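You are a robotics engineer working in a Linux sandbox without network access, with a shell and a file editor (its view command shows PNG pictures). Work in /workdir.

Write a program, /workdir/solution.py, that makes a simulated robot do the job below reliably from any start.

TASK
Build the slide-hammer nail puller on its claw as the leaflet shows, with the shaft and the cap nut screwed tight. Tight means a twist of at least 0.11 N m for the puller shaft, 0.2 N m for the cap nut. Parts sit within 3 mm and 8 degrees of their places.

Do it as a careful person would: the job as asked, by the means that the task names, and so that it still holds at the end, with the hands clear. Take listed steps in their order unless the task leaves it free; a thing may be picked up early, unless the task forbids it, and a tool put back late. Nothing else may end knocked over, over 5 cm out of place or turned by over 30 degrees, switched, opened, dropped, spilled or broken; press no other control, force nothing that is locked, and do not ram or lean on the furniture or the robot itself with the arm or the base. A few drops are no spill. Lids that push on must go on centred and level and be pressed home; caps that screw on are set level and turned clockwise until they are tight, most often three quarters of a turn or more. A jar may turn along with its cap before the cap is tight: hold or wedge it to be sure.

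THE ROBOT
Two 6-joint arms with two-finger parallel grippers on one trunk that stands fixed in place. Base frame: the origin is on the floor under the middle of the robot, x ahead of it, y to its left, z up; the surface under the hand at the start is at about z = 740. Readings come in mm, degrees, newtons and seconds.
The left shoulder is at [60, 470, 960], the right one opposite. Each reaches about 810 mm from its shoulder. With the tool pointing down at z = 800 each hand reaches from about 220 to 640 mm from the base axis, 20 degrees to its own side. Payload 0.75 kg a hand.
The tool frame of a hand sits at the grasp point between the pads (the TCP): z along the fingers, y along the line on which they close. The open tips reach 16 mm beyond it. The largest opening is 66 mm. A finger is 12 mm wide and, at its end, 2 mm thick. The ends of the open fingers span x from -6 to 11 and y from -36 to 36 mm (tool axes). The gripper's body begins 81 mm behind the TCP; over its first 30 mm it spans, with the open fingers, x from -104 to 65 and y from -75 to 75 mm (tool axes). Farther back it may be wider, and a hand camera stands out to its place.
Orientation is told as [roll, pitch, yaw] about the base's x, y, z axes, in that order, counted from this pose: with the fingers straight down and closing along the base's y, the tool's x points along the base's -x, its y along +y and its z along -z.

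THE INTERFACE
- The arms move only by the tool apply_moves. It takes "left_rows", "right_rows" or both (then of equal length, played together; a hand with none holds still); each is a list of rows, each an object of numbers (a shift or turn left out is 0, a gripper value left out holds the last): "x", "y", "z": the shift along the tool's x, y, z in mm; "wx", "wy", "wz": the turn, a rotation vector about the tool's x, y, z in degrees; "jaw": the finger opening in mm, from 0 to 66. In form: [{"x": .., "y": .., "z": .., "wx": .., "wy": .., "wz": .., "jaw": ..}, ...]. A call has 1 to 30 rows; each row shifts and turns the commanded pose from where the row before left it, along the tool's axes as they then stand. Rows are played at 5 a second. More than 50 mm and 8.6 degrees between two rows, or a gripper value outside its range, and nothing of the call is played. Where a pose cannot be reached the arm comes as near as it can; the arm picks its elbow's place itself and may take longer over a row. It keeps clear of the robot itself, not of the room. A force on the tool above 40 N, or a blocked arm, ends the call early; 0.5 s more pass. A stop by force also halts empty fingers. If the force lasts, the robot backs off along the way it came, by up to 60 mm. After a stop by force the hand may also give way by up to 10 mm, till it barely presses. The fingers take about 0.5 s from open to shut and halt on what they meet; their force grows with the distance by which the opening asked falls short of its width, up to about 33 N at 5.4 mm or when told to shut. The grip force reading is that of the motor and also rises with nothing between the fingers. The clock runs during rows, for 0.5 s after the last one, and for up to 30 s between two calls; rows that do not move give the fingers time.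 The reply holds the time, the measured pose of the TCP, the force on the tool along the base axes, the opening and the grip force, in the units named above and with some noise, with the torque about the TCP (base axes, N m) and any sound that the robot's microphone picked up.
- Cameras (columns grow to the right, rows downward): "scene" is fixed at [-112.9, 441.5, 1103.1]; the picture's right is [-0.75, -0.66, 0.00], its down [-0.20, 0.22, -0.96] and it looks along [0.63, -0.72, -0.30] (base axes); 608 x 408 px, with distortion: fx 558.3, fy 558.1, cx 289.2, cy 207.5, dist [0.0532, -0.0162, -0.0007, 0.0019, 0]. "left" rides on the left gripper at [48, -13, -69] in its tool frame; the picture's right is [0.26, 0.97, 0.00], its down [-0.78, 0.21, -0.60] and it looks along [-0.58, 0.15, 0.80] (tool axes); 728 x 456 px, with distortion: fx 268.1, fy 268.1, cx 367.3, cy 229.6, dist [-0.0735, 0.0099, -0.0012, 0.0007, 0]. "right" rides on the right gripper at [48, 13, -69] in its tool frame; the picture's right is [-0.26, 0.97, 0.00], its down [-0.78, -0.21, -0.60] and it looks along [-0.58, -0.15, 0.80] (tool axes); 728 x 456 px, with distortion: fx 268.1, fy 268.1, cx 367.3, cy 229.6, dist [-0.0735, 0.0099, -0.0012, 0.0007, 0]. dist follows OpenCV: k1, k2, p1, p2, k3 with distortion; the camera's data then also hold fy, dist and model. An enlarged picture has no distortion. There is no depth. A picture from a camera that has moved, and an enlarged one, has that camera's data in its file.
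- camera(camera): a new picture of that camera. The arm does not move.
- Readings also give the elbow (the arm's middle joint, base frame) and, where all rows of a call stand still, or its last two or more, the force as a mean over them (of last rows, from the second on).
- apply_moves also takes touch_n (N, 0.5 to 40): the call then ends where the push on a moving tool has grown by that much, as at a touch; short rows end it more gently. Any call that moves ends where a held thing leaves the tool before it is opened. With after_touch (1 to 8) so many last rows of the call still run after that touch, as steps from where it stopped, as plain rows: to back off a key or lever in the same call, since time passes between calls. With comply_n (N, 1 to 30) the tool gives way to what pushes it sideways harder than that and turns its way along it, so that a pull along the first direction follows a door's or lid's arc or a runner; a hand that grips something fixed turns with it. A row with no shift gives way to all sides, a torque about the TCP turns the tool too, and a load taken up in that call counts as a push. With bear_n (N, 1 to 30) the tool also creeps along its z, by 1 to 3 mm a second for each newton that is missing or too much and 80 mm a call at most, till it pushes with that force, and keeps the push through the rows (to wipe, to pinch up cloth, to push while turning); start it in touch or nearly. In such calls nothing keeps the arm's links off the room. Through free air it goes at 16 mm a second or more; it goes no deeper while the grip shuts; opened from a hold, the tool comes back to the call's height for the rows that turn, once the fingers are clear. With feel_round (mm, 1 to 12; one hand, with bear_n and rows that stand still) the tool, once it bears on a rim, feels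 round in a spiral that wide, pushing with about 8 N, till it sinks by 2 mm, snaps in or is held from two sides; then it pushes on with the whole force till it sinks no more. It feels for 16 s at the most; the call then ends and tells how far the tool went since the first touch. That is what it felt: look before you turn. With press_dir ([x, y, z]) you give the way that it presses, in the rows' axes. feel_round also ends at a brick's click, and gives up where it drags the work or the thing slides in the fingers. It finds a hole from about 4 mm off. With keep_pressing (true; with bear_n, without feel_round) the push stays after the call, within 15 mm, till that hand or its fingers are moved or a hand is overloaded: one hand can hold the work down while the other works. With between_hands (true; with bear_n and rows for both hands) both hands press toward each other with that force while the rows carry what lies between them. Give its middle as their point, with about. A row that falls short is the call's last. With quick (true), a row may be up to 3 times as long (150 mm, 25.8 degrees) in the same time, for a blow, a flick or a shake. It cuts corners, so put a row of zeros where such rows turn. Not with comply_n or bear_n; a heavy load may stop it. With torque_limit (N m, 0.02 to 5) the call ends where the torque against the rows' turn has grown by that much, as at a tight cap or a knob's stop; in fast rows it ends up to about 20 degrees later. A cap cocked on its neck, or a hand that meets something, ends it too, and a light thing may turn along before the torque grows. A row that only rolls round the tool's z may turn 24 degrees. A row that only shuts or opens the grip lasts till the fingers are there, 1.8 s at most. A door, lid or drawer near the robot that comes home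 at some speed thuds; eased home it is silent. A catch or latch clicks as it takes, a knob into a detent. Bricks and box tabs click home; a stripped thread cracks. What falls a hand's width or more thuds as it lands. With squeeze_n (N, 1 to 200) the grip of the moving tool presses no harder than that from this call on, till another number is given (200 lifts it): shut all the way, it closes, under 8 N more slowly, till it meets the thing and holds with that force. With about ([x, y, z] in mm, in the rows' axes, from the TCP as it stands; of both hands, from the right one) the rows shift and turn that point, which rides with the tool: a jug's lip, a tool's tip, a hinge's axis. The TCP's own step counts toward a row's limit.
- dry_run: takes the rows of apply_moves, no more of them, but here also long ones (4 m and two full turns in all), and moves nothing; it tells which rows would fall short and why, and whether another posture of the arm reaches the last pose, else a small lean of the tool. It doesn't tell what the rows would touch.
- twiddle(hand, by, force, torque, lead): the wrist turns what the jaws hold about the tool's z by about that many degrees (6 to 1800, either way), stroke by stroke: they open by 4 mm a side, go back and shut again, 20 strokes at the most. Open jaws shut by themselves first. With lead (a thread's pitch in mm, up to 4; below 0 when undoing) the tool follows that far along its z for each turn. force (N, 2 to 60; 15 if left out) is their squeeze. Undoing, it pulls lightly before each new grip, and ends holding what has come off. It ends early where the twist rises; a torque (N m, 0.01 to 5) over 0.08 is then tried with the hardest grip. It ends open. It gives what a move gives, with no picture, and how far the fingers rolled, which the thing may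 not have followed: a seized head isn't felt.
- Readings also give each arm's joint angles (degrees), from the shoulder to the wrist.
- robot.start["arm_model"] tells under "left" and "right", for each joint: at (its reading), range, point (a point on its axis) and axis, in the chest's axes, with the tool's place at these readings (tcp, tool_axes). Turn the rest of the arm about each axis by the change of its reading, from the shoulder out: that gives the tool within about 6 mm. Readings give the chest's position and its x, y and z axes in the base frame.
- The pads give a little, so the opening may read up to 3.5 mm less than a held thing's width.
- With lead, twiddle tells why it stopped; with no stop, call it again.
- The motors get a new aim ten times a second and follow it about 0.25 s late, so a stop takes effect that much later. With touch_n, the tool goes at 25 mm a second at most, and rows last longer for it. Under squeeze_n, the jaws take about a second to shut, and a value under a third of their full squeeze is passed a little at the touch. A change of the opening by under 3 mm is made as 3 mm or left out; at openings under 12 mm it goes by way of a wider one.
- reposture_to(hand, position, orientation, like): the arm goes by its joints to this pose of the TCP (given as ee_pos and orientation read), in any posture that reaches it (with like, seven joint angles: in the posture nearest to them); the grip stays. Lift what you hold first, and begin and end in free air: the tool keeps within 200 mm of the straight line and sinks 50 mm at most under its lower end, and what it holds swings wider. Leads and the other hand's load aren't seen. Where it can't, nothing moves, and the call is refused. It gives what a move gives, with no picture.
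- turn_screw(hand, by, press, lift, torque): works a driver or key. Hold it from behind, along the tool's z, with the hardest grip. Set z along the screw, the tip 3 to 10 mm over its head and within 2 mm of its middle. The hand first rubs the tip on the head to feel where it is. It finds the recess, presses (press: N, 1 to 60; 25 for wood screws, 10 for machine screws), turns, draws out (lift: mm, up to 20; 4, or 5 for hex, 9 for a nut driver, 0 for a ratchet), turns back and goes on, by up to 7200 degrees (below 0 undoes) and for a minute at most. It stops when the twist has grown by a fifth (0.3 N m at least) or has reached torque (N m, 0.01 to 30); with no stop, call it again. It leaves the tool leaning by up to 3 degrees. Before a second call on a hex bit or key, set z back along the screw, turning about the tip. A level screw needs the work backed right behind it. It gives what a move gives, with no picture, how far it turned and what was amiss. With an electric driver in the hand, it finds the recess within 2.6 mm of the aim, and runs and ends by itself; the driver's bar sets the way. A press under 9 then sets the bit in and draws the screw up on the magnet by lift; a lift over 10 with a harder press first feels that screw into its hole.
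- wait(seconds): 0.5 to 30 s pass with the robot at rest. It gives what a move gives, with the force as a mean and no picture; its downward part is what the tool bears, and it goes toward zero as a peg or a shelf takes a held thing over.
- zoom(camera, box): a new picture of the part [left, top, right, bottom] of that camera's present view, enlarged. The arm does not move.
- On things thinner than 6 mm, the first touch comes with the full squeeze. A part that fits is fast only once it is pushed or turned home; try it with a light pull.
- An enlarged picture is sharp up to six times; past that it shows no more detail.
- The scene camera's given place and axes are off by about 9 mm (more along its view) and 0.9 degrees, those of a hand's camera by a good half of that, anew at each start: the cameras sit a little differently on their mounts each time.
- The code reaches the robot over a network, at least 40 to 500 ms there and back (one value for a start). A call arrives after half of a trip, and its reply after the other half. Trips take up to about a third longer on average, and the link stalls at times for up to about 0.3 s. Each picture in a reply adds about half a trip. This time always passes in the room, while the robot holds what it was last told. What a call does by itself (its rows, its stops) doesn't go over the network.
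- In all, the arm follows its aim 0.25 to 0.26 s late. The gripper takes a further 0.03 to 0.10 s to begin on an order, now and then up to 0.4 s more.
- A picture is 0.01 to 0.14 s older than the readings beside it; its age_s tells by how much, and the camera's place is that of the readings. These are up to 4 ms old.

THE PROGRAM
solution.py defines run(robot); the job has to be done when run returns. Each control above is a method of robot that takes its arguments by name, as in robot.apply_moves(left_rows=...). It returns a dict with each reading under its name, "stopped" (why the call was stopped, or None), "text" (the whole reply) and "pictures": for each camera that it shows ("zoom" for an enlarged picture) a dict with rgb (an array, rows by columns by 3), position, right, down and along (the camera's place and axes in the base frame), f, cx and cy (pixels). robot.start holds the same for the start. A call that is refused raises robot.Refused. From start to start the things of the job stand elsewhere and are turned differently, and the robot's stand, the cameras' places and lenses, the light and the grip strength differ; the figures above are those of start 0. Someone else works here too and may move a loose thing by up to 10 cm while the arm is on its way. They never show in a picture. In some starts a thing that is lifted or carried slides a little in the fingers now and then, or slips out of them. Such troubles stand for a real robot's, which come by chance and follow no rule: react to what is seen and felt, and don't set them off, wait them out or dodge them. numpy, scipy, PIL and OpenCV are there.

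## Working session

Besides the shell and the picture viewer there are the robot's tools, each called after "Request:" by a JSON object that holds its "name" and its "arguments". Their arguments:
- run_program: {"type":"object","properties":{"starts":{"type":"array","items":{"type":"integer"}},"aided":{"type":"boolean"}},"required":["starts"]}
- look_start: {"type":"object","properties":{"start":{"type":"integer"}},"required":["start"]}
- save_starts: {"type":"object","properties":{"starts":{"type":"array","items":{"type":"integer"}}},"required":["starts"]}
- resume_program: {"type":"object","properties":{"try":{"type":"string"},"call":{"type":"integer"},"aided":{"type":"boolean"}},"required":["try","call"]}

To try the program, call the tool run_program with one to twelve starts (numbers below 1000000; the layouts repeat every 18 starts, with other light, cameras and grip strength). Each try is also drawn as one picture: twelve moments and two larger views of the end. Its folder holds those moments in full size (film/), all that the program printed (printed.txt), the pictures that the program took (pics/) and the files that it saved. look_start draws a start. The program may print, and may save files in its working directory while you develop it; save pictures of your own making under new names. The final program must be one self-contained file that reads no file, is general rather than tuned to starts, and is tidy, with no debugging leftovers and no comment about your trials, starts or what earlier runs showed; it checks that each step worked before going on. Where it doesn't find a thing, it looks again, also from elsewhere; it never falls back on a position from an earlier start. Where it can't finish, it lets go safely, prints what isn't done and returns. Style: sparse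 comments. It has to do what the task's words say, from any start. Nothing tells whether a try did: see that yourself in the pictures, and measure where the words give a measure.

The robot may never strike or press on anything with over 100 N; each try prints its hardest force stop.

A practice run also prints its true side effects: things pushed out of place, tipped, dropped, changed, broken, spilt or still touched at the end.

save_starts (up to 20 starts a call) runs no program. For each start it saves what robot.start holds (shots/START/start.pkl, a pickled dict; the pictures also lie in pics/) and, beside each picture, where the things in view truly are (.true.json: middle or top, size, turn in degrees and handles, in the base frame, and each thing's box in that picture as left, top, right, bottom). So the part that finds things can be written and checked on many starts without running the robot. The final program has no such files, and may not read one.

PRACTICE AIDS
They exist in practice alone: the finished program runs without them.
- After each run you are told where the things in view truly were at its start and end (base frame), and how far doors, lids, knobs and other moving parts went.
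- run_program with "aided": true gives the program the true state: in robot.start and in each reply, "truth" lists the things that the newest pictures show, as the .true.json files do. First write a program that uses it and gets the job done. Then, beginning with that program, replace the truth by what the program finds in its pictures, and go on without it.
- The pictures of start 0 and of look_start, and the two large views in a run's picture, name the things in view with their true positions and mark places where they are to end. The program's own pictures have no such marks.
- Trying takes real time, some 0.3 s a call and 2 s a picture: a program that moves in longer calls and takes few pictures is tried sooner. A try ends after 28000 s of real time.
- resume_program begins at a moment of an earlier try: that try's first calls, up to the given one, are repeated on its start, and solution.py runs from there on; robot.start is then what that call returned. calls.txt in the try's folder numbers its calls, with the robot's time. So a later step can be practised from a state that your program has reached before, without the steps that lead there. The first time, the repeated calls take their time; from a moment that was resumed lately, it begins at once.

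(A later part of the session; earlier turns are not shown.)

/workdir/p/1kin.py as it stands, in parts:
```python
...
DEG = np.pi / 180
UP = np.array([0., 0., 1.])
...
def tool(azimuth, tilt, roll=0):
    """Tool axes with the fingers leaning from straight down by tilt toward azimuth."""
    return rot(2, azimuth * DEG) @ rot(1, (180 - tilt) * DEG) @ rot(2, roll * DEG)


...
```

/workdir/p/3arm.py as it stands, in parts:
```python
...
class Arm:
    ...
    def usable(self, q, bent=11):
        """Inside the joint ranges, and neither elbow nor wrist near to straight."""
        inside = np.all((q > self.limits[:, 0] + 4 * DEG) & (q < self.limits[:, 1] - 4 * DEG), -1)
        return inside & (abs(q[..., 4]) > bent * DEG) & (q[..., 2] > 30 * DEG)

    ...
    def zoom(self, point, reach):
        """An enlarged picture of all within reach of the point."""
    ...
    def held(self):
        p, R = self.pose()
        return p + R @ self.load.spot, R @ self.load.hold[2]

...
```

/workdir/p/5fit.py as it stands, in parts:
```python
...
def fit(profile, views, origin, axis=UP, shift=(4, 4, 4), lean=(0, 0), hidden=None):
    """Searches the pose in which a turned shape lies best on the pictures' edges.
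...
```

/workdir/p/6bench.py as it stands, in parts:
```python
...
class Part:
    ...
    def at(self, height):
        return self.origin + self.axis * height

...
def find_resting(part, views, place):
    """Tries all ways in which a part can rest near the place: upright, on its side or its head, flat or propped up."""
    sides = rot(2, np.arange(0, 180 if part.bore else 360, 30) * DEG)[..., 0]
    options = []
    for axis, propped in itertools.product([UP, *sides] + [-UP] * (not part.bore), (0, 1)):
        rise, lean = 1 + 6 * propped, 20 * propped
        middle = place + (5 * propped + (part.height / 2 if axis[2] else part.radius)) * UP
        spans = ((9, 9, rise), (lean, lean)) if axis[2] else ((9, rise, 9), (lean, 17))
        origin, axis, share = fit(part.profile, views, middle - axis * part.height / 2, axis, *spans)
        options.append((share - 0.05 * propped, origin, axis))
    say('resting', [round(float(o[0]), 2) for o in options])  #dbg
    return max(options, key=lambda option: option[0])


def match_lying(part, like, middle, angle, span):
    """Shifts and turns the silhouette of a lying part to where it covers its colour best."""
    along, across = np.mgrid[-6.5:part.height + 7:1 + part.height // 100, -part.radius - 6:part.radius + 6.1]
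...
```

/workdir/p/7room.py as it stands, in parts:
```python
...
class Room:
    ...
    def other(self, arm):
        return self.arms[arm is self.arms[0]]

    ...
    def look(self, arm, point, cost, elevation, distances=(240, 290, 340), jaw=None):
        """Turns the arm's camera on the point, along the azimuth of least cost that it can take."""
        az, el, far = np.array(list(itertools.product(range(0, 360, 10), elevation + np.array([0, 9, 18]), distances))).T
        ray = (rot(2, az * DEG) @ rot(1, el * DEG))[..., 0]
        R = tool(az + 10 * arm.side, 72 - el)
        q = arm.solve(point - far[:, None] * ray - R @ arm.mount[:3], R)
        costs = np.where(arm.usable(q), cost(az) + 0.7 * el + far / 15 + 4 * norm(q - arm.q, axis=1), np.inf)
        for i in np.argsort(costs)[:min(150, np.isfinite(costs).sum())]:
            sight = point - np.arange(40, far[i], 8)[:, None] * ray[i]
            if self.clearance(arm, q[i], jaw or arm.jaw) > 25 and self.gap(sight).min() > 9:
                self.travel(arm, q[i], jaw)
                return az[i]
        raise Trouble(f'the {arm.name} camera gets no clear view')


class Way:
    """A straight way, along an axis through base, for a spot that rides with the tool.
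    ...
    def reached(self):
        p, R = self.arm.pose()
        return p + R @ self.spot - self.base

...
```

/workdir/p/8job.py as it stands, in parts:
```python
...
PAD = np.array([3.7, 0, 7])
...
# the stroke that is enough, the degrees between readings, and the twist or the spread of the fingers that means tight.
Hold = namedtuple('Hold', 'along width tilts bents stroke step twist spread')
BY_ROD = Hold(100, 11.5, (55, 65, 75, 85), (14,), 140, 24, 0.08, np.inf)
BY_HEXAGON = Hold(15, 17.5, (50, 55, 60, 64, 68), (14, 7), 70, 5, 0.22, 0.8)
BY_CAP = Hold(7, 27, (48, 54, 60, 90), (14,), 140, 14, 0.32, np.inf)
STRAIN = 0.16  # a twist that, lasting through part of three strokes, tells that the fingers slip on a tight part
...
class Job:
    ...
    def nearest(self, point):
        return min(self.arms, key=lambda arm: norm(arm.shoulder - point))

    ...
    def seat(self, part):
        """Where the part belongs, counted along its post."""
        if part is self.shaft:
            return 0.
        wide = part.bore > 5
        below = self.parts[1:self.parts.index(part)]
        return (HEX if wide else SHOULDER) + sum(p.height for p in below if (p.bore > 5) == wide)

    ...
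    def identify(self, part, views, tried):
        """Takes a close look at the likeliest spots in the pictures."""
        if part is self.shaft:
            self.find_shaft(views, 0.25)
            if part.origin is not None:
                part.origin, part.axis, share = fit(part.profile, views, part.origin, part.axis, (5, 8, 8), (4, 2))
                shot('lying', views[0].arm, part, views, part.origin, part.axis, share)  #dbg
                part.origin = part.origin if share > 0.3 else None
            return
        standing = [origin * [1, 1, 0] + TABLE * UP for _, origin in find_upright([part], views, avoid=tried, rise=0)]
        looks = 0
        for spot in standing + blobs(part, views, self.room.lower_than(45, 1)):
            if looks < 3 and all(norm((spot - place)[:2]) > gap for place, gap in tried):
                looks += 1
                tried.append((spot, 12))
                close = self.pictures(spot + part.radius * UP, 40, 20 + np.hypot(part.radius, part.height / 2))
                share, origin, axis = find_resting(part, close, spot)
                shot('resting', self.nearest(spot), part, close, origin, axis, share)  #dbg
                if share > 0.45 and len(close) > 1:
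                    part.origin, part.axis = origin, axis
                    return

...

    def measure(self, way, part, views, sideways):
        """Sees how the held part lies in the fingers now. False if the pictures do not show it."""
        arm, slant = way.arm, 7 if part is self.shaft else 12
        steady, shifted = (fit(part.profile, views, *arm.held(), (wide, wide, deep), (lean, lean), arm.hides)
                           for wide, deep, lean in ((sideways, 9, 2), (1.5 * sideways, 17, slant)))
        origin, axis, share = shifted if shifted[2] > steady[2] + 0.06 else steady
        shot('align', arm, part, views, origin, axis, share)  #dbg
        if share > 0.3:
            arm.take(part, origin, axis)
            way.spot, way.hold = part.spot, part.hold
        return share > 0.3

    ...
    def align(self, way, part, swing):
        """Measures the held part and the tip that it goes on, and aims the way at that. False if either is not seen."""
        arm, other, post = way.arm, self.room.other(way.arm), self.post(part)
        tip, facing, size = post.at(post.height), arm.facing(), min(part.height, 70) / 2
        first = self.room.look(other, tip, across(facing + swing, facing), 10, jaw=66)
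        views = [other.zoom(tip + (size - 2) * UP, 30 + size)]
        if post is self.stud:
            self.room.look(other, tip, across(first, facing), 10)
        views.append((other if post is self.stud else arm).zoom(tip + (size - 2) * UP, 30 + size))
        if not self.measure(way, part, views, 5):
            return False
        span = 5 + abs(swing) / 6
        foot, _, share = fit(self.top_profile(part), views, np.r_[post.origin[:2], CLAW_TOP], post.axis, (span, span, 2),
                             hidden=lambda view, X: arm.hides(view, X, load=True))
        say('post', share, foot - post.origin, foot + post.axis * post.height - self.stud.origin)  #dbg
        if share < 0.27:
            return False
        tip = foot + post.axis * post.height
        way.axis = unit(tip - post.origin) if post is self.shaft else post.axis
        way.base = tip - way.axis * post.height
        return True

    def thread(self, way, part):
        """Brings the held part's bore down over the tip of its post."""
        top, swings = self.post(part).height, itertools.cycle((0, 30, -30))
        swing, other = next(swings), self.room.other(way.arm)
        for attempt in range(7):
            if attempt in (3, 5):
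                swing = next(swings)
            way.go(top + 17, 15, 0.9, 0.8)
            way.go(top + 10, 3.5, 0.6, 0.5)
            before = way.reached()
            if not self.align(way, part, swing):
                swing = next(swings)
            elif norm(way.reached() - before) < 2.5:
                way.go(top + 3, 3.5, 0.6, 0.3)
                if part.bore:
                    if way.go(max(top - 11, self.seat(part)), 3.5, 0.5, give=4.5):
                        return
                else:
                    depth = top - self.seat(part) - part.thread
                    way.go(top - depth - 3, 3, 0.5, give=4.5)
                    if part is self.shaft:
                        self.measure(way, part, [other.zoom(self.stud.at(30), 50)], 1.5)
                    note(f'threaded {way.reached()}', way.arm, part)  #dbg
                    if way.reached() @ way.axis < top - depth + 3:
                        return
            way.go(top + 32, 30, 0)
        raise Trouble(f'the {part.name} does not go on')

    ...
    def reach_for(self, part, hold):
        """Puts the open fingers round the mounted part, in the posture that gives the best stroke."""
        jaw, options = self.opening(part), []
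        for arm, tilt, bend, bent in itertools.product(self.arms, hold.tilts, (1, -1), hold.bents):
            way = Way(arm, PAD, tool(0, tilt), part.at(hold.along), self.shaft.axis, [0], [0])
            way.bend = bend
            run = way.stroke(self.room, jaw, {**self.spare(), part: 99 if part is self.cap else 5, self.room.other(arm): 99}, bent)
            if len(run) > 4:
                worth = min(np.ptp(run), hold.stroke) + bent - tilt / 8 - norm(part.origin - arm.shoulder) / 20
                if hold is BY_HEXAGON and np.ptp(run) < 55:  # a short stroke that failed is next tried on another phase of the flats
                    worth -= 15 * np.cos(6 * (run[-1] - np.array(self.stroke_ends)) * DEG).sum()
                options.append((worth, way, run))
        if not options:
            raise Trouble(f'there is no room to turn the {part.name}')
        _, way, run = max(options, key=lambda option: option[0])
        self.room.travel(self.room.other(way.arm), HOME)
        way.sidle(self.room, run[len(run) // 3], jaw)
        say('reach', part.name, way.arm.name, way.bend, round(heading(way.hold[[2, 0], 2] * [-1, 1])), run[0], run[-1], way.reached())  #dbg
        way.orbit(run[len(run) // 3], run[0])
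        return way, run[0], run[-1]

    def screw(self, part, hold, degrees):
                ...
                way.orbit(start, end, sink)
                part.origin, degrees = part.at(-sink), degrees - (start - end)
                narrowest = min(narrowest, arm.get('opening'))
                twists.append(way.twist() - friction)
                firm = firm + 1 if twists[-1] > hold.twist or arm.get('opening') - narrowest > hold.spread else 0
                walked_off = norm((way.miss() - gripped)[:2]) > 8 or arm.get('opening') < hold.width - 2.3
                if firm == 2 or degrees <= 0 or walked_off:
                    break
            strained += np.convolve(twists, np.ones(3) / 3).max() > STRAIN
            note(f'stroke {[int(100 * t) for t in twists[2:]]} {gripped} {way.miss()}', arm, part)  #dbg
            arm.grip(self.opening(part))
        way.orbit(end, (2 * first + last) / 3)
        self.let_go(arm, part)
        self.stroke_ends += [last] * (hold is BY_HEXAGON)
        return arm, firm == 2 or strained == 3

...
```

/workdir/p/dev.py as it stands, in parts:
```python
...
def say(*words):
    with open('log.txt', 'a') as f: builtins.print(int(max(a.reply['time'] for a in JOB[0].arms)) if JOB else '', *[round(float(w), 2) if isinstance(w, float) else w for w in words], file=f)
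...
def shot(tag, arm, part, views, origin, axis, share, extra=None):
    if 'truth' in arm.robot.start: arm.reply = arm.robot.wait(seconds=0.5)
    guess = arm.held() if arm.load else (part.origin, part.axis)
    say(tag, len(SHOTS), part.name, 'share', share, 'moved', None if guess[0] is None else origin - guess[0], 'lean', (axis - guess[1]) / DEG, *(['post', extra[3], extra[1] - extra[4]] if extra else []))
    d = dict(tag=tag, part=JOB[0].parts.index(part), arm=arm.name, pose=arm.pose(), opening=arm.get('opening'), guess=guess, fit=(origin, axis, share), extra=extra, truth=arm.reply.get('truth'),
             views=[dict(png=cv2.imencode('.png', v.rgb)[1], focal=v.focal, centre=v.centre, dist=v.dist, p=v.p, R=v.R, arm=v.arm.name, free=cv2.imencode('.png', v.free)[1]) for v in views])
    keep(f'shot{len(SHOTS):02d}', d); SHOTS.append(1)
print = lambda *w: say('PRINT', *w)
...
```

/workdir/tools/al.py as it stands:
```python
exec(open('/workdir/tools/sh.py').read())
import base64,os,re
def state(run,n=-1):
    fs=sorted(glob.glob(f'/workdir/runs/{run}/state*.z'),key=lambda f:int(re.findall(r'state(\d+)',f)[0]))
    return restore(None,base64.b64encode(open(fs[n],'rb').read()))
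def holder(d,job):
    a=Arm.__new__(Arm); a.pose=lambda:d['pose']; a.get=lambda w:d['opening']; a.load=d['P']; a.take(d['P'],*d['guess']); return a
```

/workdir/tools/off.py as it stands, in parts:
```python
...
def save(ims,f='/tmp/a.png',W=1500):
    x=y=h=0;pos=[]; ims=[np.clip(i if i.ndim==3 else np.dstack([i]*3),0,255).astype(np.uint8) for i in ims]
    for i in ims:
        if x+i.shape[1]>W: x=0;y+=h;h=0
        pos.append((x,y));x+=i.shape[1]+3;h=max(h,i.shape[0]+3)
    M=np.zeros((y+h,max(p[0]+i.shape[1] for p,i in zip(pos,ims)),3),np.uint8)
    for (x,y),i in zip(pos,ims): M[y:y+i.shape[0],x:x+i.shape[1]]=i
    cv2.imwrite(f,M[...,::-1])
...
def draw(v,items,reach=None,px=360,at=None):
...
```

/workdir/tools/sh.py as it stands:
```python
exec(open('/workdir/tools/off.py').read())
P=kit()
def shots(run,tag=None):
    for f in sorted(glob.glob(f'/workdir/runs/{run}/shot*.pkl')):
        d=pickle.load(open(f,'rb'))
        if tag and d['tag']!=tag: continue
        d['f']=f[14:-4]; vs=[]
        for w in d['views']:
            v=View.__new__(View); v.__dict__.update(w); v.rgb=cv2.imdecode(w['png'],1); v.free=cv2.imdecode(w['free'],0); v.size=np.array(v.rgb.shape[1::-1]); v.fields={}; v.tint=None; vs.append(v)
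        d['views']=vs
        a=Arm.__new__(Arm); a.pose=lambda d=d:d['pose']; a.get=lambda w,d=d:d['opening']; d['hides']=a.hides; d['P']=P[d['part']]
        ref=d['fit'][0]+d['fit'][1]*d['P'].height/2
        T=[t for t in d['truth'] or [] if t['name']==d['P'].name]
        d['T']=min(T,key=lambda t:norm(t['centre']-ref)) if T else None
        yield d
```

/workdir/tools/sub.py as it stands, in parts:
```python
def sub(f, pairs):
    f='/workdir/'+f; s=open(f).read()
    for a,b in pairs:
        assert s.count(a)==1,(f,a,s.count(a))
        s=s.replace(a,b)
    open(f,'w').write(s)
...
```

```bash
cd /workdir; grep -v ' way ' runs/027_start46/log.txt | awk '$1>=150 && $1<=430' | sed 's/  */ /g' | cut -c1-250; echo;  grep -v ' way ' runs/027_start21/log.txt | awk '$1>=100 && $1<=520' | sed 's/  */ /g' | cut -c1-220
```

```text
161 confirm 1 stop collar share 0.62 moved [0.8 1.2 0.3] lean [ 0. 0. -0.]
161 relay brass ferrule (array([548.4, -77.8, 740. ]), array([0., 0., 1.])) (array([ 288., -312., 740.]), array([0., 0., 1.]))
173 confirm 2 brass ferrule share 0.63 moved [0.4 0.7 0.2] lean [-0. 0. -0.]
180 picked brass ferrule right F [ 0.2 -1.2 3.7] T [-0.07, 0.08, -0.02] o 24.3 [('brass fer', [546.0, -91.0, 745.0], -23.0, 0, [740.0, 749.0])]
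210 confirm 3 brass ferrule share 0.64 moved [ 0.9 -0.2 0.2] lean [ 0. 0. -0.]
210 STATE 92 puller shaft
223 confirm 4 puller shaft share 0.43 moved [-1.7 -0.1 0. ] lean [0.5 0. 0. ]
233 picked puller shaft right F [-2.5 -2.1 3.8] T [-0.01, -0.06, 0.15] o 10.8 [('puller sh', [285.0, -110.0, 760.0], 180.0, 90, [751.0, 769.0])]
236 mount puller shaft right 32.0 [ 0. 0. 15.] -1 35.6
242 flip right [ 47.5 20.2 114.9 0.3 -12. 67.6] [ 381.4 -101.4 843.1]
270 align 5 puller shaft share 0.54 moved [ 1.8 -1.1 0.1] lean [ 0.1 0.2 -0. ]
270 post 0.53 [ 0.8 -1.4 -0.9] [ 0.8 -1.4 11.1]
280 align 6 puller shaft share 0.67 moved [0.9 0.7 1.1] lean [-0.6 -0.3 0. ]
280 threaded [1. 1. 7.6] puller shaft right F [-5.8 -5.1 3.7] T [-0.09, -0.02, 0.0] o 11.1 [('puller sh', [452.0, -99.0, 891.0], 28.0, 1, [775.0, 1006.0])]
292 started puller shaft right F [-2.5 -6.2 2.3] T [-0.02, 0.02, 0.05] o 11.1 [('puller sh', [451.0, -99.0, 890.0], -105.0, 0, [775.0, 1006.0])]
305 reach puller shaft right -1 65 113.68 -26.32 [ -4.2 -2.8 -10.9]
316 friction [1. 1. 1. 4. 4. 4.]
325 stroke [11, 10] [ 0.8 -0.8 -0.5] [-2.1 -0.6 -0.7] puller shaft right F [-1.4 -2.5 0. ] T [0.16, -0.12, 0.11] o 11.1 [('puller sh', [452.0, -99.0, 890.0], -151.0, 1, [774.0, 1006.0])]
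333 flip right [ 24. 27.3 107.4 -24.6 12. -12.3] [ 568. -206.4 872.4]
341 reach puller shaft right 1 50 138.68 68.68 [-3.6 -3.2 -9.7]
357 friction [11. 11. 11. 10. 10. 10. 6. 3. 3. 3. 3. 2. 2. 1.]
377 stroke [-5, 3, 6, 4, -1, 2, 10, 2, 5, 0, 6, 4, 0, 4] [ 0.5 0.2 -0.3] [-2.7 0.9 -0.4] puller shaft right F [ 0.8 0.5 -1.8] T [-0.08, 0.09, 0.05] o 16.8 [('puller sh', [450.0, -99.0, 890.0], 157.0, 0, [774.0, 1005.0])]
397 stroke [-5, 5, 0, 2, 2, 1, 1, 8, 6, 2, 4, 3, 1, 3] [ 0.9 0.5 -0.5] [-2.6 0.9 -0.6] puller shaft right F [ 3. 2. -2.8] T [0.14, 0.01, 0.04] o 16.8 [('puller sh', [451.0, -98.0, 890.0], 97.0, 0, [774.0, 1005.0])]
416 stroke [3, 5, -3, 2, 7, 2, 2, 6, 6, 0, 0, 6] [ 1.4 -0.4 -0. ] [-2.2 -0.3 -0.1] puller shaft right F [-0.5 -3.6 1.4] T [-0.1, 0.06, 0.08] o 16.8 [('puller sh', [452.0, -98.0, 889.0], 47.0, 1, [774.0, 1005.0])]
425 seated 7 puller shaft share 0.48 moved [ 0.8 -3.4 -0. ] lean [-0. 0. -0.]
425 sighted puller shaft 0.48 0.23 3.64

122 confirm 0 sliding weight share 0.54 moved [0.5 0.6 0.4] lean [ 0. 0. -0.]
131 picked sliding weight right F [-5.8 -4.6 1.8] T [0.04, -0.08, 0.07] o 37.4 [('sliding w', [552.0, -125.0, 769.0], 16.0, 0, [740.0, 798.0])]
153 confirm 1 sliding weight share 0.53 moved [-0.6 0.1 0.3] lean [-0. -0. -0.]
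153 STATE 73 puller shaft
153 ROUTE right 13.9 [13.9 36.5] 2 21
162 confirm 2 puller shaft share 0.48 moved [-0.9 -2.9 0. ] lean [0.4 0. 0. ]
171 picked puller shaft right F [-4. -3.5 2.8] T [0.07, -0.05, -0.01] o 10.9 [('puller sh', [285.0, -110.0, 760.0], -180.0, 90, [751.0, 769.0])]
172 DROP puller shaft [287.4 -84.6 772.2]
175 PRINT Trying again: the puller shaft slipped out of the fingers.
188 search 3 puller shaft share 0 moved None lean [-0.7 57.3 57.3]
188 lying [(0.33, [290.0, -217.0, 760.0], 91), (0.4, [288.0, 8.0, 760.0], -90), (0.05, [228.0, -197.0, 760.0], 106), (0.08, [173.0, 30.0, 760.0], -76), (0.11, [300.0, -242.0, 748.0], 91), (0.12, [302.0, -19.0, 748.0], -9
192 lying 4 puller shaft share 0.48 moved [0. 0. 0.] lean [0. 0. 0.]
200 confirm 5 puller shaft share 0.47 moved [ 0.2 -2. 0. ] lean [-0.1 -0. 0. ]
209 picked puller shaft right F [-1.6 -2.2 3.4] T [0.15, 0.0, -0.01] o 11.2 [('puller sh', [285.0, -115.0, 760.0], 180.0, 90, [750.0, 770.0])]
211 mount puller shaft right 40.0 [ 0. 0. 15.] -1 35.7
217 flip right [ 44.8 24.3 113.8 -0.8 -12. 72.3] [ 396.7 -122.7 809.6]
241 align 6 puller shaft share 0.6 moved [ 0. 2.2 -1.4] lean [-0.3 -0.8 0. ]
241 post 0.55 [-0.8 0.9 1.1] [-0.8 0.9 13.1]
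252 align 7 puller shaft share 0.59 moved [-0.9 -0.6 -0.6] lean [ 0.4 0.2 -0. ]
252 post 0.51 [-0.3 1.1 1.1] [-0.3 1.1 13.1]
260 align 8 puller shaft share 0.66 moved [1.7 6.4 1.5] lean [-0.5 -2.4 -0. ]
260 threaded [ 3.6 7.9 12.7] puller shaft right F [-0.5 -0.3 4.7] T [-0.09, -0.02, 0.01] o 11.2 [('puller sh', [454.0, -97.0, 897.0], 29.0, 2, [782.0, 1013.0])]
272 align 9 puller shaft share 0.59 moved [ 1.4 -4.1 -1.7] lean [-1.3 1. -0. ]
272 post 0.51 [-0.7 1.3 1. ] [-0.7 1.3 13. ]
294 align 10 puller shaft share 0.56 moved [-1.6 -1.6 -2.2] lean [-0.1 0.1 -0. ]
294 post 0.53 [-0.8 0.6 0.8] [-0.8 0.6 12.8]
316 align 11 puller shaft share 0.54 moved [ 0.7 0.6 -0.2] lean [-0. -0.1 0. ]
316 post 0.56 [-0.3 0.2 0.4] [-0.3 0.2 12.4]
324 align 12 puller shaft share 0.63 moved [2. 6.7 4.4] lean [-0.2 -2.3 -0. ]
324 threaded [ 4.2 9.3 13.2] puller shaft right F [ 0.8 -0.2 4.6] T [-0.05, 0.03, -0.06] o 11.2 [('puller sh', [456.0, -96.0, 897.0], 28.0, 2, [781.0, 1013.0])]
341 align 13 puller shaft share 0.44 moved [ 3. -4.6 -1. ] lean [-2.3 0.1 0. ]
341 post 0.56 [-0.6 0.3 0.4] [-0.6 0.3 12.4]
359 align 14 puller shaft share 0.5 moved [-0.7 1.5 -1.4] lean [-0.1 0.3 -0. ]
359 post 0.56 [-0.6 0.8 1. ] [-0.6 0.8 13. ]
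367 align 15 puller shaft share 0.64 moved [ 0.2 -2.6 2.2] lean [ 0.3 1. -0. ]
367 threaded [ 1.7 -1.9 12.3] puller shaft right F [-0.7 -0.7 2.4] T [-0.09, 0.06, 0.01] o 11.2 [('puller sh', [454.0, -98.0, 897.0], 28.0, 2, [782.0, 1013.0])]
369 PRINT Trying again: the puller shaft does not go on.
379 flip right [ 43.4 23.1 113.8 -1.4 12. 67.5] [440.9 -84. 868.6]
399 confirm 16 puller shaft share 0.51 moved [ 0.2 -0.4 0. ] lean [0. 0. 0.]
412 search 17 puller shaft share 0 moved None lean [-0. 57.3 57.7]
412 lying [(0.3, [291.0, -218.0, 760.0], 91), (0.33, [289.0, 3.0, 760.0], -90), (0.16, [300.0, -240.0, 748.0], 90), (0.17, [304.0, -18.0, 748.0], -91), (0.16, [297.0, -213.0, 748.0], 87), (0.17, [304.0, -20.0, 748.0], -9
416 lying 18 puller shaft share 0.51 moved [0. 0. 0.] lean [0. 0. 0.]
426 confirm 19 puller shaft share 0.47 moved [ 2.1 -5.2 0. ] lean [-0.4 -0. 0. ]
435 picked puller shaft right F [-0.7 0.5 3.7] T [-0.08, 0.03, 0.04] o 11.2 [('puller sh', [285.0, -115.0, 760.0], 179.0, 90, [750.0, 770.0])]
437 mount puller shaft right 40.0 [ 0. 0. 15.] -1 35.7
443 flip right [ 45. 23.7 114.3 -3. -12. 81.2] [ 388.8 -123.1 806.3]
468 align 20 puller shaft share 0.51 moved [-1.4 -2.2 -3.5] lean [ 0.4 0.7 -0. ]
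468 post 0.53 [-0.7 0.8 1.5] [-0.7 0.8 13.5]
479 align 21 puller shaft share 0.59 moved [-1.2 -0.8 -0.3] lean [ 0.5 0.5 -0. ]
479 post 0.5 [-0.6 0.8 1. ] [-0.6 0.8 13. ]
488 align 22 puller shaft share 0.64 moved [2.1 7. 0.9] lean [-0.8 -2.4 -0. ]
488 threaded [2.1 6.6 5.9] puller shaft right F [-9. -9.4 6. ] T [-0.15, 0.06, 0.03] o 10.9 [('puller sh', [452.0, -100.0, 891.0], 29.0, 1, [775.0, 1006.0])]
500 started puller shaft right F [ 1.7 -4.4 -2.1] T [0.47, -0.33, 0.07] o 8.0 [('puller sh', [449.0, -100.0, 890.0], -107.0, 0, [775.0, 1006.0])]
510 reach puller shaft right -1 65 113.59 -26.41 [-2.5 -4. -9.5]
520 friction [5. 4. 2. 2. 2. 2.]
```

```bash
cd /workdir; cat > /tmp/r.py <<'E'
exec(open('/workdir/tools/al.py').read())
ims=[]
for d in shots('027_start21','align'):
    if d['f'][-2:] in ('07','08','11','12','22'):
        o,a,s=d['fit']; print(d['f'],o,a/DEG,d['T'],[ (v.p.round(),) for v in d['views']])
        for v in d['views']: ims.append(draw(v,[(d['P'].profile,o,a),(d['P'].profile,*d['guess'])],42,370,o+a*10))
save(ims)
E
python /tmp/r.py; awk '$1>=252 && $1<=260' runs/027_start21/log.txt | cut -c1-200
```

```text
027_start21/shot07 [451.9 -96.5 792.7] [ 1.7  1.2 57.3] {'name': 'puller shaft', 'centre': [453.0, -99.0, 906.0], 'size': [17.0, 20.0, 231.0], 'yaw': 35.0, 'tilt': 3, 'foot_top_z': [790.0, 1022.0]} [(array([354., 180., 829.]),), (array([494., 142., 821.]),)]
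027_start21/shot08 [456.8 -87.8 783.9] [ 0.  -1.8 57.3] {'name': 'puller shaft', 'centre': [454.0, -97.0, 897.0], 'size': [17.0, 20.0, 231.0], 'yaw': 29.0, 'tilt': 2, 'foot_top_z': [782.0, 1013.0]} [(array([495., 142., 821.]),)]
027_start21/shot11 [453.3 -97.4 792.3] [ 1.3  1.2 57.3] {'name': 'puller shaft', 'centre': [453.0, -98.0, 907.0], 'size': [17.0, 20.0, 231.0], 'yaw': 34.0, 'tilt': 3, 'foot_top_z': [791.0, 1023.0]} [(array([245.,  24., 820.]),), (array([494., 141., 819.]),)]
027_start21/shot12 [457.4 -87.3 783.8] [ 0.2 -1.8 57.3] {'name': 'puller shaft', 'centre': [456.0, -96.0, 897.0], 'size': [17.0, 20.0, 231.0], 'yaw': 28.0, 'tilt': 2, 'foot_top_z': [781.0, 1013.0]} [(array([493., 141., 818.]),)]
027_start21/shot22 [455.  -89.4 777.1] [ 0.2 -1.4 57.3] {'name': 'puller shaft', 'centre': [452.0, -100.0, 891.0], 'size': [17.0, 20.0, 231.0], 'yaw': 29.0, 'tilt': 1, 'foot_top_z': [775.0, 1006.0]} [(array([495., 140., 820.]),)]
252 align 7 puller shaft share 0.59 moved [-0.9 -0.6 -0.6] lean [ 0.4  0.2 -0. ]
252 post 0.51 [-0.3  1.1  1.1] [-0.3  1.1 13.1]
254   way 18.5 [-1.8 -1.5 -1.6] [ 4.   6.4 13.2] [-1.6 -3.3  0.5] 11.2
255   way 15.0 [ 1.1 -0.4 -0. ] [ 5.   7.3 13.7] [-2.  -3.6  0. ] 11.2
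256   way 12.4 [ 1.1 -0.5 -0.1] [ 4.4  7.5 13.7] [-1.9 -2.2  0.9] 11.2
257   way 9.8 [0.5 0.  1.5] [ 3.8  7.8 13.7] [-2.1 -3.3  1.5] 11.2
257   way 7.2 [1.3 0.9 4. ] [ 3.6  7.7 13.7] [-3.4 -3.4  3.1] 11.2
258   way 4.6 [1.8 1.5 6.6] [ 2.9  7.3 13.7] [-1.1 -0.8  4.4] 11.2
260 align 8 puller shaft share 0.66 moved [1.7 6.4 1.5] lean [-0.5 -2.4 -0. ]
260 threaded [ 3.6  7.9 12.7] puller shaft right F [-0.5 -0.3  4.7] T [-0.09, -0.02, 0.01] o 11.2  [('puller sh', [454.0, -97.0, 897.0], 29.0, 2, [782.0, 1013.0])]
```

View /tmp/a.png

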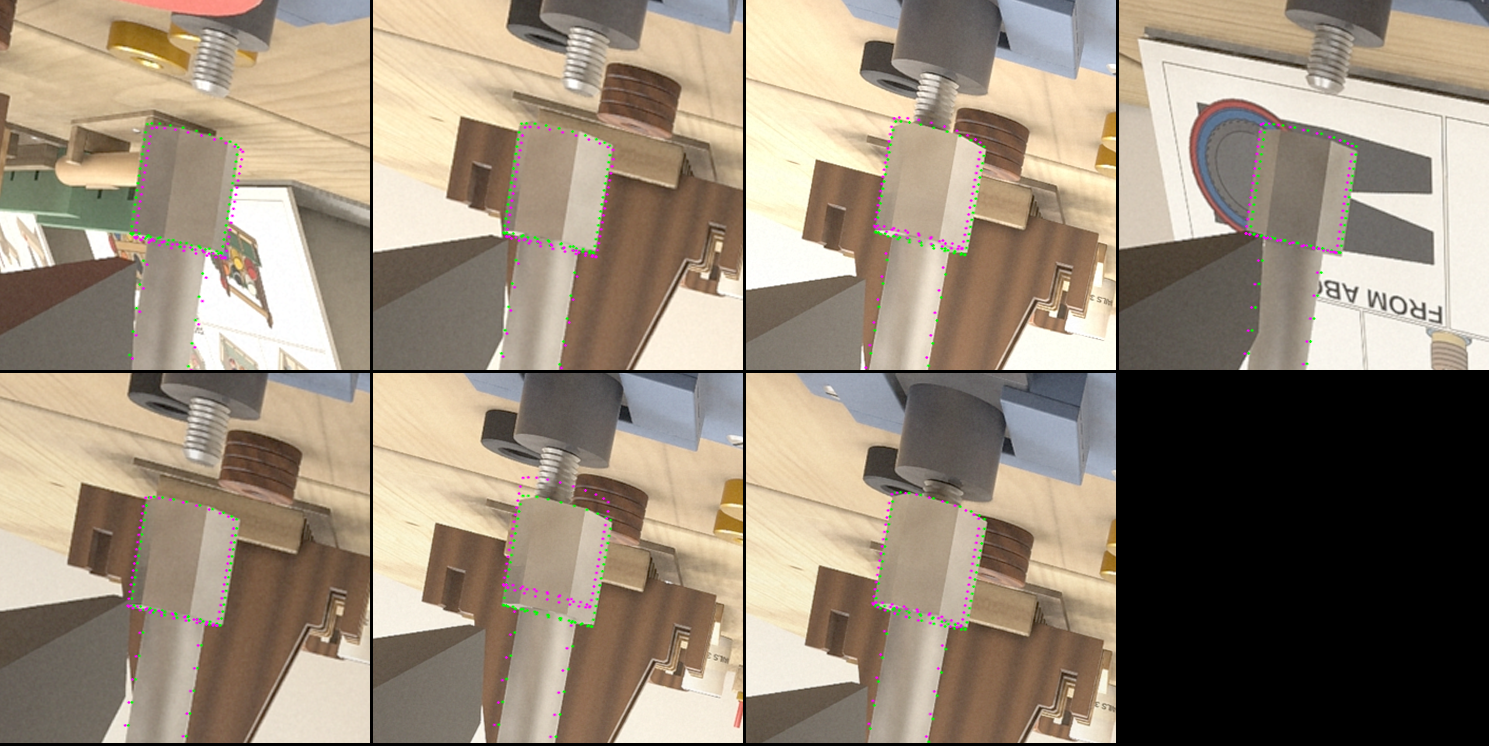

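```bash
cd /workdir; for d in runs/025_start* runs/027_start*; do echo "${d##*/}: $(grep -v ' way ' $d/log.txt | grep -B1 'threaded.*puller' | grep -v '^--' | sed 's/  */ /g; s/.*moved/m/; s/lean.*//; s/.*threaded/T/; s/puller shaft.*sh., \[[0-9. ,-]*\], [0-9.-]*,//; s/)\]//' | tr '\n' ' ') o=$(grep 'started puller' $d/log.txt | sed 's/.* o //; s/ .*//' | tr '\n' ' ')"; done; for d in runs/025_start* runs/027_start*; do echo -n "$(grep -c 'threaded.*cap nut' $d/log.txt) "; done; echo; for d in runs/025_start* runs/027_start*; do echo -n "$(grep -c ' align ' $d/log.txt) "; done
```

```text
025_start19: m [1. 3.8 0.7]  T [2.1 4. 6.3]  1, [775.0, 1006.0]  o=8.4 
025_start20: m [ 2.2 5.2 -0.4]  T [2.3 5.6 6.3]  1, [775.0, 1006.0]  o=8.9 
025_start21:  o=
025_start22: m [-0.8 -2.9 -0.8]  T [-0.4 -2.2 4.9]  1, [775.0, 1006.0]  o=8.3 
025_start23: m [0.5 1.2 0.4]  T [1.2 1.6 6.3]  1, [775.0, 1006.0]  o=8.3 
025_start25: m [ 0.8 4.1 -0.6]  T [ 1.7 3.8 12.4]  2, [782.0, 1013.0] m [2.2 6.1 0.3]  T [3.1 6.7 5.8]  1, [775.0, 1006.0]  o=11.2 
025_start27: m [1.3 4.9 2.2]  T [2.4 4.8 7.4]  1, [775.0, 1006.0]  o=8.9 
025_start28: m [0.7 2.5 1.6]  T [0.5 3.6 7.4]  2, [776.0, 1008.0]  o=11.4 
025_start29: m [1.8 5.4 0.6]  T [2.6 4.9 6.1]  1, [775.0, 1006.0]  o=8.6 
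025_start31: m [ 0.7 2.2 -0.2]  T [0.9 2.4 6. ]  1, [775.0, 1006.0]  o=9.0 
025_start32: m [1.2 1.5 0.5]  T [0.8 2.4 6. ]  1, [775.0, 1006.0]  o=11.2 
025_start35: m [-0. -2.3 0.9]  T [ 0. -2.3 5. ]  1, [775.0, 1006.0]  o=8.5 
027_start21: m [1.7 6.4 1.5]  T [ 3.6 7.9 12.7]  2, [782.0, 1013.0] m [2. 6.7 4.4]  T [ 4.2 9.3 13.2]  2, [781.0, 1013.0] m [ 0.2 -2.6 2.2]  T [ 1.7 -1.9 12.3]  2, [782.0, 1013.0] m [2.1 7. 0.9]  T [2.1 6.6 5.9]  1, [775.0, 1006.0]  o=8.0 
027_start27: m [1. 2.4 0.3]  T [1.4 2.4 5.8]  1, [775.0, 1006.0]  o=8.9 
027_start32: m [0.3 1.6 0.6]  T [ 2.9 3. 12.5]  3, [781.0, 1013.0] m [1.7 6.7 1.4]  T [3.4 6.4 6.8]  1, [775.0, 1006.0]  o=8.9 
027_start34: m [-2.9 -2.4 -1.6]  T [-2.5 -0.5 11.7]  3, [782.0, 1013.0] m [ 0.1 -3.6 1.1]  T [ 0.3 -3.9 4.7]  1, [775.0, 1006.0]  o=8.7 
027_start36: m [0.8 1.6 0.7]  T [1.6 1.6 5.8]  1, [775.0, 1006.0]  o=8.4 
027_start38: m [2.1 6.6 1.6]  T [ 4.9 7.4 13.3]  1, [782.0, 1013.0] m [2.1 6.1 1.7]  T [2.6 5.7 6.7]  1, [775.0, 1006.0]  o=8.8 
027_start42: m [-0.6 0.9 1.9]  T [ 1.9 3.3 13. ]  3, [782.0, 1013.0] m [ 5. -2.7 -0.6]  T [ 5. -0.8 4.2]  1, [775.0, 1006.0]  o=10.8 
027_start44: m [0.9 7. 2.1]  T [ 2.8 9.2 12.9]  1, [782.0, 1013.0] m [1. 6.6 2.2]  T [1.6 5.5 5.9]  1, [775.0, 1006.0]  o=8.8 
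027_start46: m [0.9 0.7 1.1]  T [1. 1. 7.6]  1, [775.0, 1006.0]  o=11.1 
027_start48: m [-1.7 -1.8 -2.9]  T [-0.6 -2.2 4.6]  1, [775.0, 1006.0]  o=8.6 
3 1 0 1 1 0 52 2 2 1 0 1 1 1 1 1 1 1 1 1 0 2 
16 12 0 14 12 14 66 25 15 17 13 14 23 15 16 19 14 16 19 17 2 14 
```

```bash
cd /workdir; for d in runs/01[89]_start* runs/02[0-7]_start*; do [ -f $d/log.txt ] && echo "${d##*/}: $(grep 'threaded.*cap nut\|started cap' $d/log.txt | head -6 | sed 's/  */ /g; s/.*threaded/T/; s/.*started/S/; s/cap nut [rl].*\] o/o/; s/\[(.cap nut., \[[0-9. ,-]*\], [0-9.-]*,//; s/, 10[12][0-9].0\])\]//' | tr '\n' ' ')"; done | grep T | cut -c1-250
```

```text
019_start18: T [ -0.4 2.7 229.7] o 26.9  9, [998.0 S o 26.6  8, [998.0 
019_start24: T [ 0.5 1. 230.8] o 26.9  7, [996.0 S o 26.9  7, [996.0 
019_start26: T [ -0.6 1.6 228.5] o 27.1  0, [998.0 S o 27.1  0, [998.0 
019_start30: T [ 0.3 2.8 231.4] o 27.0  0, [998.0 T [ 0.8 2.6 230.7] o 26.7  0, [998.0 S o 26.4  0, [998.0 
019_start33: T [ -0.5 -0.6 228.6] o 27.1  0, [998.0 S o 27.1  0, [998.0 
025_start19: T [ -0.3 1.9 231.1] o 27.0  0, [998.0 T [ -2.8 0.8 231.1] o 26.8  1, [998.0 T [ 1.1 1.2 229.3] o 26.6  0, [998.0 S o 26.6  0, [998.0 
025_start20: T [ 0.7 2.1 228.6] o 27.1  0, [998.0 S o 27.1  0, [998.0 
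025_start22: T [ 0.5 0.5 229.3] o 26.5  0, [998.0 S o 26.5  0, [998.0 
025_start23: T [ -0.7 0.6 229.8] o 26.5  0, [998.0 S o 26.4  0, [998.0 
025_start27: T [ 4.6 -5.1 233. ] o 27.4  1, [1001.0 T [ 5.6 -6.7 232.3] o 27.4  2, [1000.0 T [ 4.1 -5.9 232.4] o 27.4  2, [1000.0 T [ 7.1 -4.9 232.5] o 27.4  2, [1000.0 T [ 6.1 -4.7 232.6] o 27.4  1, [1001.0 T [ 6.5 -4.3 232.4] o 27.4  2, [1000.0 
025_start28: T [ -7.1 -4.5 231.6] o 27.2  3, [1000.0 T [ -0.5 1. 229. ] o 27.0  0, [998.0 S o 26.6  0, [998.0 
025_start29: T [ -3. 0.3 232.4] o 27.2  0, [1001.0 T [ 1.3 1.3 229.2] o 27.2  0, [998.0 S o 27.2  0, [998.0 
025_start31: T [ 0.4 0.7 230.6] o 26.5  0, [998.0 S o 26.5  0, [998.0 
025_start35: T [ -0.1 1.8 228.9] o 26.5  0, [998.0 S o 26.5  0, [998.0 
027_start21: T [ -1.2 0.4 229.3] o 26.2  0, [998.0 S o 26.2  0, [998.0 
027_start27: T [ 1.5 2.2 228.5] o 27.4  0, [998.0 S o 26.6  0, [998.0 
027_start32: T [ -0.6 0.7 230.1] o 27.1  0, [998.0 S o 26.5  0, [998.0 
027_start34: T [ -0.6 1. 228.8] o 26.6  0, [998.0 S o 26.6  0, [998.0 
027_start36: T [ -0.7 1.3 229. ] o 26.9  0, [998.0 S o 26.4  0, [998.0 
027_start38: T [ 0.5 1.8 228.6] o 27.0  0, [998.0 S o 27.0  0, [998.0 
027_start42: T [ -0.1 2.8 228.7] o 26.7  0, [998.0 S o 26.5  0, [998.0 
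027_start44: T [ 0.5 1. 228.9] o 27.2  0, [998.0 S o 27.2  0, [998.0 
027_start48: T [ 0.1 1. 235.9] o 26.5  2, [1004.0 T [ 0.4 0.9 229.5] o 26.5  0, [998.0 S o 26.5  0, [998.0 
```

```bash
cd /workdir; ls runs/027_start38/film; grep FINAL runs/027_start38/log.txt; grep -v ' way ' runs/027_start38/log.txt | grep 'sighted\|down' | sed 's/  */ /g' | cut -c1-200; python - <<'E'
import cv2,glob
fs=sorted(glob.glob('/workdir/runs/027_start38/film/*'))
for f in fs: print(f,cv2.imread(f).shape)
E
```

```text
00_0s.png
01_40s.png
02_121s.png
03_187s.png
04_265s.png
05_369s.png
06_567s.png
07_780s.png
08_960s.png
09_1123s.png
10_1384s.png
11_1481s.png
1480 FINAL [('anvi', 450, -150, 796, 0), ('rubb', 450, -149, 806, 0), ('slid', 450, -150, 840, 0), ('pull', 450, -150, 886, 0), ('stop', 450, -150, 921, 0), ('bras', 450, -150, 931, 0), ('leat', 450, -150, 945, 0), ('whit', 450, -150, 959, 0), ('leat', 450, -150, 972, 0), ('cap ', 450, -150, 1001, 0)] claw [[450.0, -131.0, 765.0]]
502 sighted puller shaft 0.64 0.28 -0.59
567 down [-0.4 0.2 0.1] anvil ring right F [-0.7 0. 4.4] T [0.04, -0.02, -0.05] o 28.5 [('anvil rin', [449.0, -150.0, 797.0], 83.0, 1, [792.0, 801.0])]
571 sighted anvil ring 0.51 0.16 0.28
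633 down [-0.7 0.5 1.1] rubber buffer right F [1. 2. 4.] T [0.02, -0.01, -0.02] o 25.2 [('rubber bu', [449.0, -151.0, 806.0], 5.0, 0, [801.0, 811.0])]
637 sighted rubber buffer 0.57 0.05 1.28
717 down [0.1 0.6 0.2] sliding weight right F [-2.8 -2.5 2.5] T [-0.09, 0.12, 0.03] o 37.6 [('sliding w', [450.0, -150.0, 840.0], 148.0, 1, [811.0, 870.0])]
721 sighted sliding weight 0.65 0.04 0.03
771 down [-0.8 0.5 0.8] stop collar right F [0.4 0.4 4.1] T [-0.06, 0.04, -0.04] o 32.2 [('stop coll', [450.0, -150.0, 921.0], -32.0, 1, [915.0, 928.0])]
775 sighted stop collar 0.64 0.16 0.97
821 down [ 0.5 -0.2 0.2] brass ferrule right F [1.1 0.7 4.4] T [-0.02, 0.03, -0.03] o 24.6 [('brass fer', [450.0, -150.0, 932.0], -73.0, 1, [927.0, 937.0])]
825 sighted brass ferrule 0.6 0.32 0.16
871 down [0.1 0.4 0.1] leather grip right F [-1. -0.1 5. ] T [-0.03, 0.0, -0.07] o 26.1 [('leather g', [449.0, -150.0, 946.0], -6.0, 1, [936.0, 955.0])]
875 sighted leather grip 0.66 0.07 0.67
920 down [1.1 0.8 1.1] white spacer right F [-0.6 -1.1 6.6] T [-0.03, -0.01, -0.04] o 26.1 [('white spa', [451.0, -149.0, 959.0], 145.0, 1, [955.0, 963.0])]
924 sighted white spacer 0.51 0.16 1.71
967 down [-0.3 -0. 0.9] leather grip right F [1.1 0.1 1.7] T [-0.07, 0.12, 0.02] o 26.6 [('leather g', [449.0, -150.0, 973.0], 173.0, 1, [964.0, 983.0]), ('leather g', [449.0, -150.0, 946.0], -6.0, 0,
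971 sighted leather grip 0.7 0.08 0.47
1013 down [0.4 0.1 0.1] brass ferrule right F [1.3 0.2 2.3] T [-0.03, 0.1, 0.01] o 24.8 [('brass fer', [450.0, -150.0, 932.0], -74.0, 0, [927.0, 936.0]), ('brass fer', [450.0, -150.0, 987.0], 154.0, 1
1017 sighted brass ferrule 0.66 0.55 -0.14
1459 sighted cap nut 0.7 0.53 0.42
1476 sighted sliding weight 0.53 0.04 -0.05
/workdir/runs/027_start38/film/00_0s.png (400, 640, 3)
/workdir/runs/027_start38/film/01_40s.png (400, 640, 3)
/workdir/runs/027_start38/film/02_121s.png (400, 640, 3)
/workdir/runs/027_start38/film/03_187s.png (400, 640, 3)
/workdir/runs/027_start38/film/04_265s.png (400, 640, 3)
/workdir/runs/027_start38/film/05_369s.png (400, 640, 3)
/workdir/runs/027_start38/film/06_567s.png (400, 640, 3)
/workdir/runs/027_start38/film/07_780s.png (400, 640, 3)
/workdir/runs/027_start38/film/08_960s.png (400, 640, 3)
/workdir/runs/027_start38/film/09_1123s.png (400, 640, 3)
/workdir/runs/027_start38/film/10_1384s.png (400, 640, 3)
/workdir/runs/027_start38/film/11_1481s.png (400, 640, 3)
```

```bash
cd /workdir; python - <<'E'
import cv2
im=cv2.imread('/workdir/runs/027_start38/film.png'); print(im.shape)
h=im.shape[0]; cv2.imwrite('/tmp/a.png',im[int(h*0.55):])
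E
```

```text
(1000, 1280, 3)
```

View /tmp/a.png

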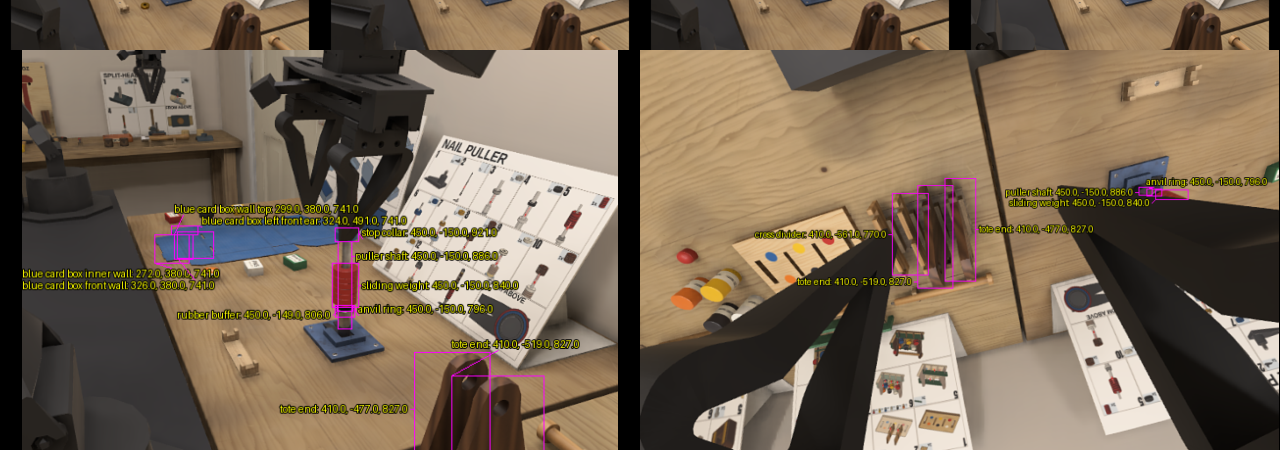

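```bash
cd /workdir; cat tools/sub.py; python - <<'E'
exec(open('tools/sub.py').read())
sub('p/6bench.py',[("""    say('resting', [round(float(o[0]), 2) for o in options])  #dbg
    return max(options, key=lambda option: option[0])
""","""    say('resting', [round(float(o[0]), 2) for o in options])  #dbg
    _, origin, axis = max(options, key=lambda option: option[0])
    span = (6, 6, 0.5) if abs(axis[2]) > 0.7 else (6, 0.5, 6)
    singly = [fit(part.profile, [view], origin, axis, span) for view in views]  # the views may disagree by some mm
    return np.mean([f[2] for f in singly]), np.median([f[0] for f in singly], 0), axis
""")])
sub('p/8job.py',[
("""                share, origin, axis = find_resting(part, close, spot)
                shot('resting', self.nearest(spot), part, close, origin, axis, share)  #dbg
                if share > 0.45 and len(close) > 1:
""","""                share, origin, axis = find_resting(part, close, spot) if len(close) > 1 else (0, spot, UP)
                shot('resting', self.nearest(spot), part, close, origin, axis, share)  #dbg
                if share > 0.46:
"""),
("""                    if part is self.shaft:
                        self.measure(way, part, [other.zoom(self.stud.at(30), 50)], 1.5)
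""","""                    if part is self.shaft:  # the push may have slid it up in the fingers
                        origin, axis = way.arm.held()
                        seen = fit(part.profile, [other.zoom(self.stud.at(30), 50)], origin, axis, (2.5, 2.5, 10), hidden=way.arm.hides)
                        say('slid', seen[0] - origin, seen[2])  #dbg
                        way.spot = part.spot = part.spot + (seen[0] - origin) @ axis * part.hold[2]
"""),
("if way.reached() @ way.axis < top - depth + 3:","if way.reached() @ way.axis < top - depth + min(depth, 4.5):"),
("            strained += np.convolve(twists, np.ones(3) / 3).max() > STRAIN\n",
 "            strained += max(twists if walked_off else np.convolve(twists, np.ones(3) / 3)) > STRAIN\n"),
("Hold = namedtuple('Hold', 'along width tilts bents stroke step twist spread')","Hold = namedtuple('Hold', 'along pad width tilts bents stroke step twist spread')"),
("BY_ROD = Hold(100, 11.5,","BY_ROD = Hold(100, PAD, 11.5,"),
("BY_HEXAGON = Hold(15, 17.5,","BY_HEXAGON = Hold(15, PAD, 17.5,"),
("BY_CAP = Hold(7, 27,","BY_CAP = Hold(7, PAD - 3 * UP, 27,"),
("way = Way(arm, PAD, tool(0, tilt), part.at(hold.along)","way = Way(arm, hold.pad, tool(0, tilt), part.at(hold.along)"),
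("def measure(self, way, part, views, sideways):","def measure(self, way, part, views):"),
("((sideways, 9, 2), (1.5 * sideways, 17, slant))","((5, 9, 2), (7.5, 17, slant))"),
("if not self.measure(way, part, views, 5):","if not self.measure(way, part, views):"),
])
sub('p/7room.py',[("costs = np.where(arm.usable(q), cost(az)","costs = np.where(arm.usable(q) & (q[:, 2] < 140 * DEG), cost(az)")])
E
sh tools/b.sh; cat > /tmp/r.py <<'E'
exec(open('/workdir/tools/al.py').read())
for run in sorted(glob.glob('/workdir/runs/027_start*')):
    for d in shots(run.split('/')[-1],'align'):
        if len(d['views'])==1:
            o,a=d['guess']; f=fit(d['P'].profile,d['views'],o,a,(2.5,2.5,10),hidden=d['hides'])
            print(d['f'],f[0]-o,round(f[2],2),'foot',round(o[2]+(f[0]-o)@a*a[2],1),'true',d['T']['foot_top_z'][0],'old',round(d['fit'][0][2],1))
E
python /tmp/r.py
```

```text
def sub(f, pairs):
    f='/workdir/'+f; s=open(f).read()
    for a,b in pairs:
        assert s.count(a)==1,(f,a,s.count(a))
        s=s.replace(a,b)
    open(f,'w').write(s)
def between(f,a,b,new):
    f='/workdir/'+f; s=open(f).read(); assert s.count(a)==1,(a,s.count(a)); i=s.index(a); j=s.index(b,i); open(f,'w').write(s[:i]+new+s[j:])
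13:07:16
027_start21/shot08 [1.2 3.  1. ] 0.65 foot 783.5 true 782.0 old 783.9
027_start21/shot12 [1.4 0.7 3.8] 0.57 foot 783.2 true 781.0 old 783.8
027_start21/shot15 [ 0.9 -1.1  2.3] 0.64 foot 783.5 true 782.0 old 783.4
027_start21/shot22 [0.7 1.1 0.2] 0.54 foot 776.4 true 775.0 old 777.1
027_start27/shot04 [ 0.3  0.7 -0. ] 0.58 foot 776.6 true 775.0 old 776.9
027_start32/shot08 [0.4 1.3 0.6] 0.55 foot 783.1 true 781.0 old 783.1
027_start32/shot10 [0.5 3.  0.8] 0.55 foot 776.5 true 775.0 old 777.1
027_start34/shot02 [-2.4 -0.9 -1.8] 0.53 foot 782.5 true 782.0 old 782.7
027_start34/shot04 [ 0.1 -2.2  1.2] 0.56 foot 775.6 true 775.0 old 775.7
027_start36/shot07 [0.7 1.5 0.7] 0.6 foot 775.4 true 775.0 old 775.3
027_start38/shot08 [0.9 3.  1.2] 0.61 foot 783.1 true 782.0 old 783.4
027_start38/shot11 [0.9 3.  1.3] 0.6 foot 776.5 true 775.0 old 776.8
027_start42/shot13 [-0.6  0.8  2. ] 0.58 foot 783.6 true 782.0 old 783.5
027_start42/shot16 [-0.3 -0.5  0.4] 0.46 foot 775.0 true 775.0 old 774.1
027_start44/shot09 [0.4 1.9 1.5] 0.48 foot 782.7 true 782.0 old 783.3
027_start44/shot12 [-0.3  0.7  1.2] 0.46 foot 775.7 true 775.0 old 776.7
027_start46/shot06 [0.6 0.3 1.1] 0.64 foot 777.2 true 775.0 old 777.1
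027_start48/shot05 [-1.6 -1.9 -2.9] 0.6 foot 774.8 true 775.0 old 774.9
```

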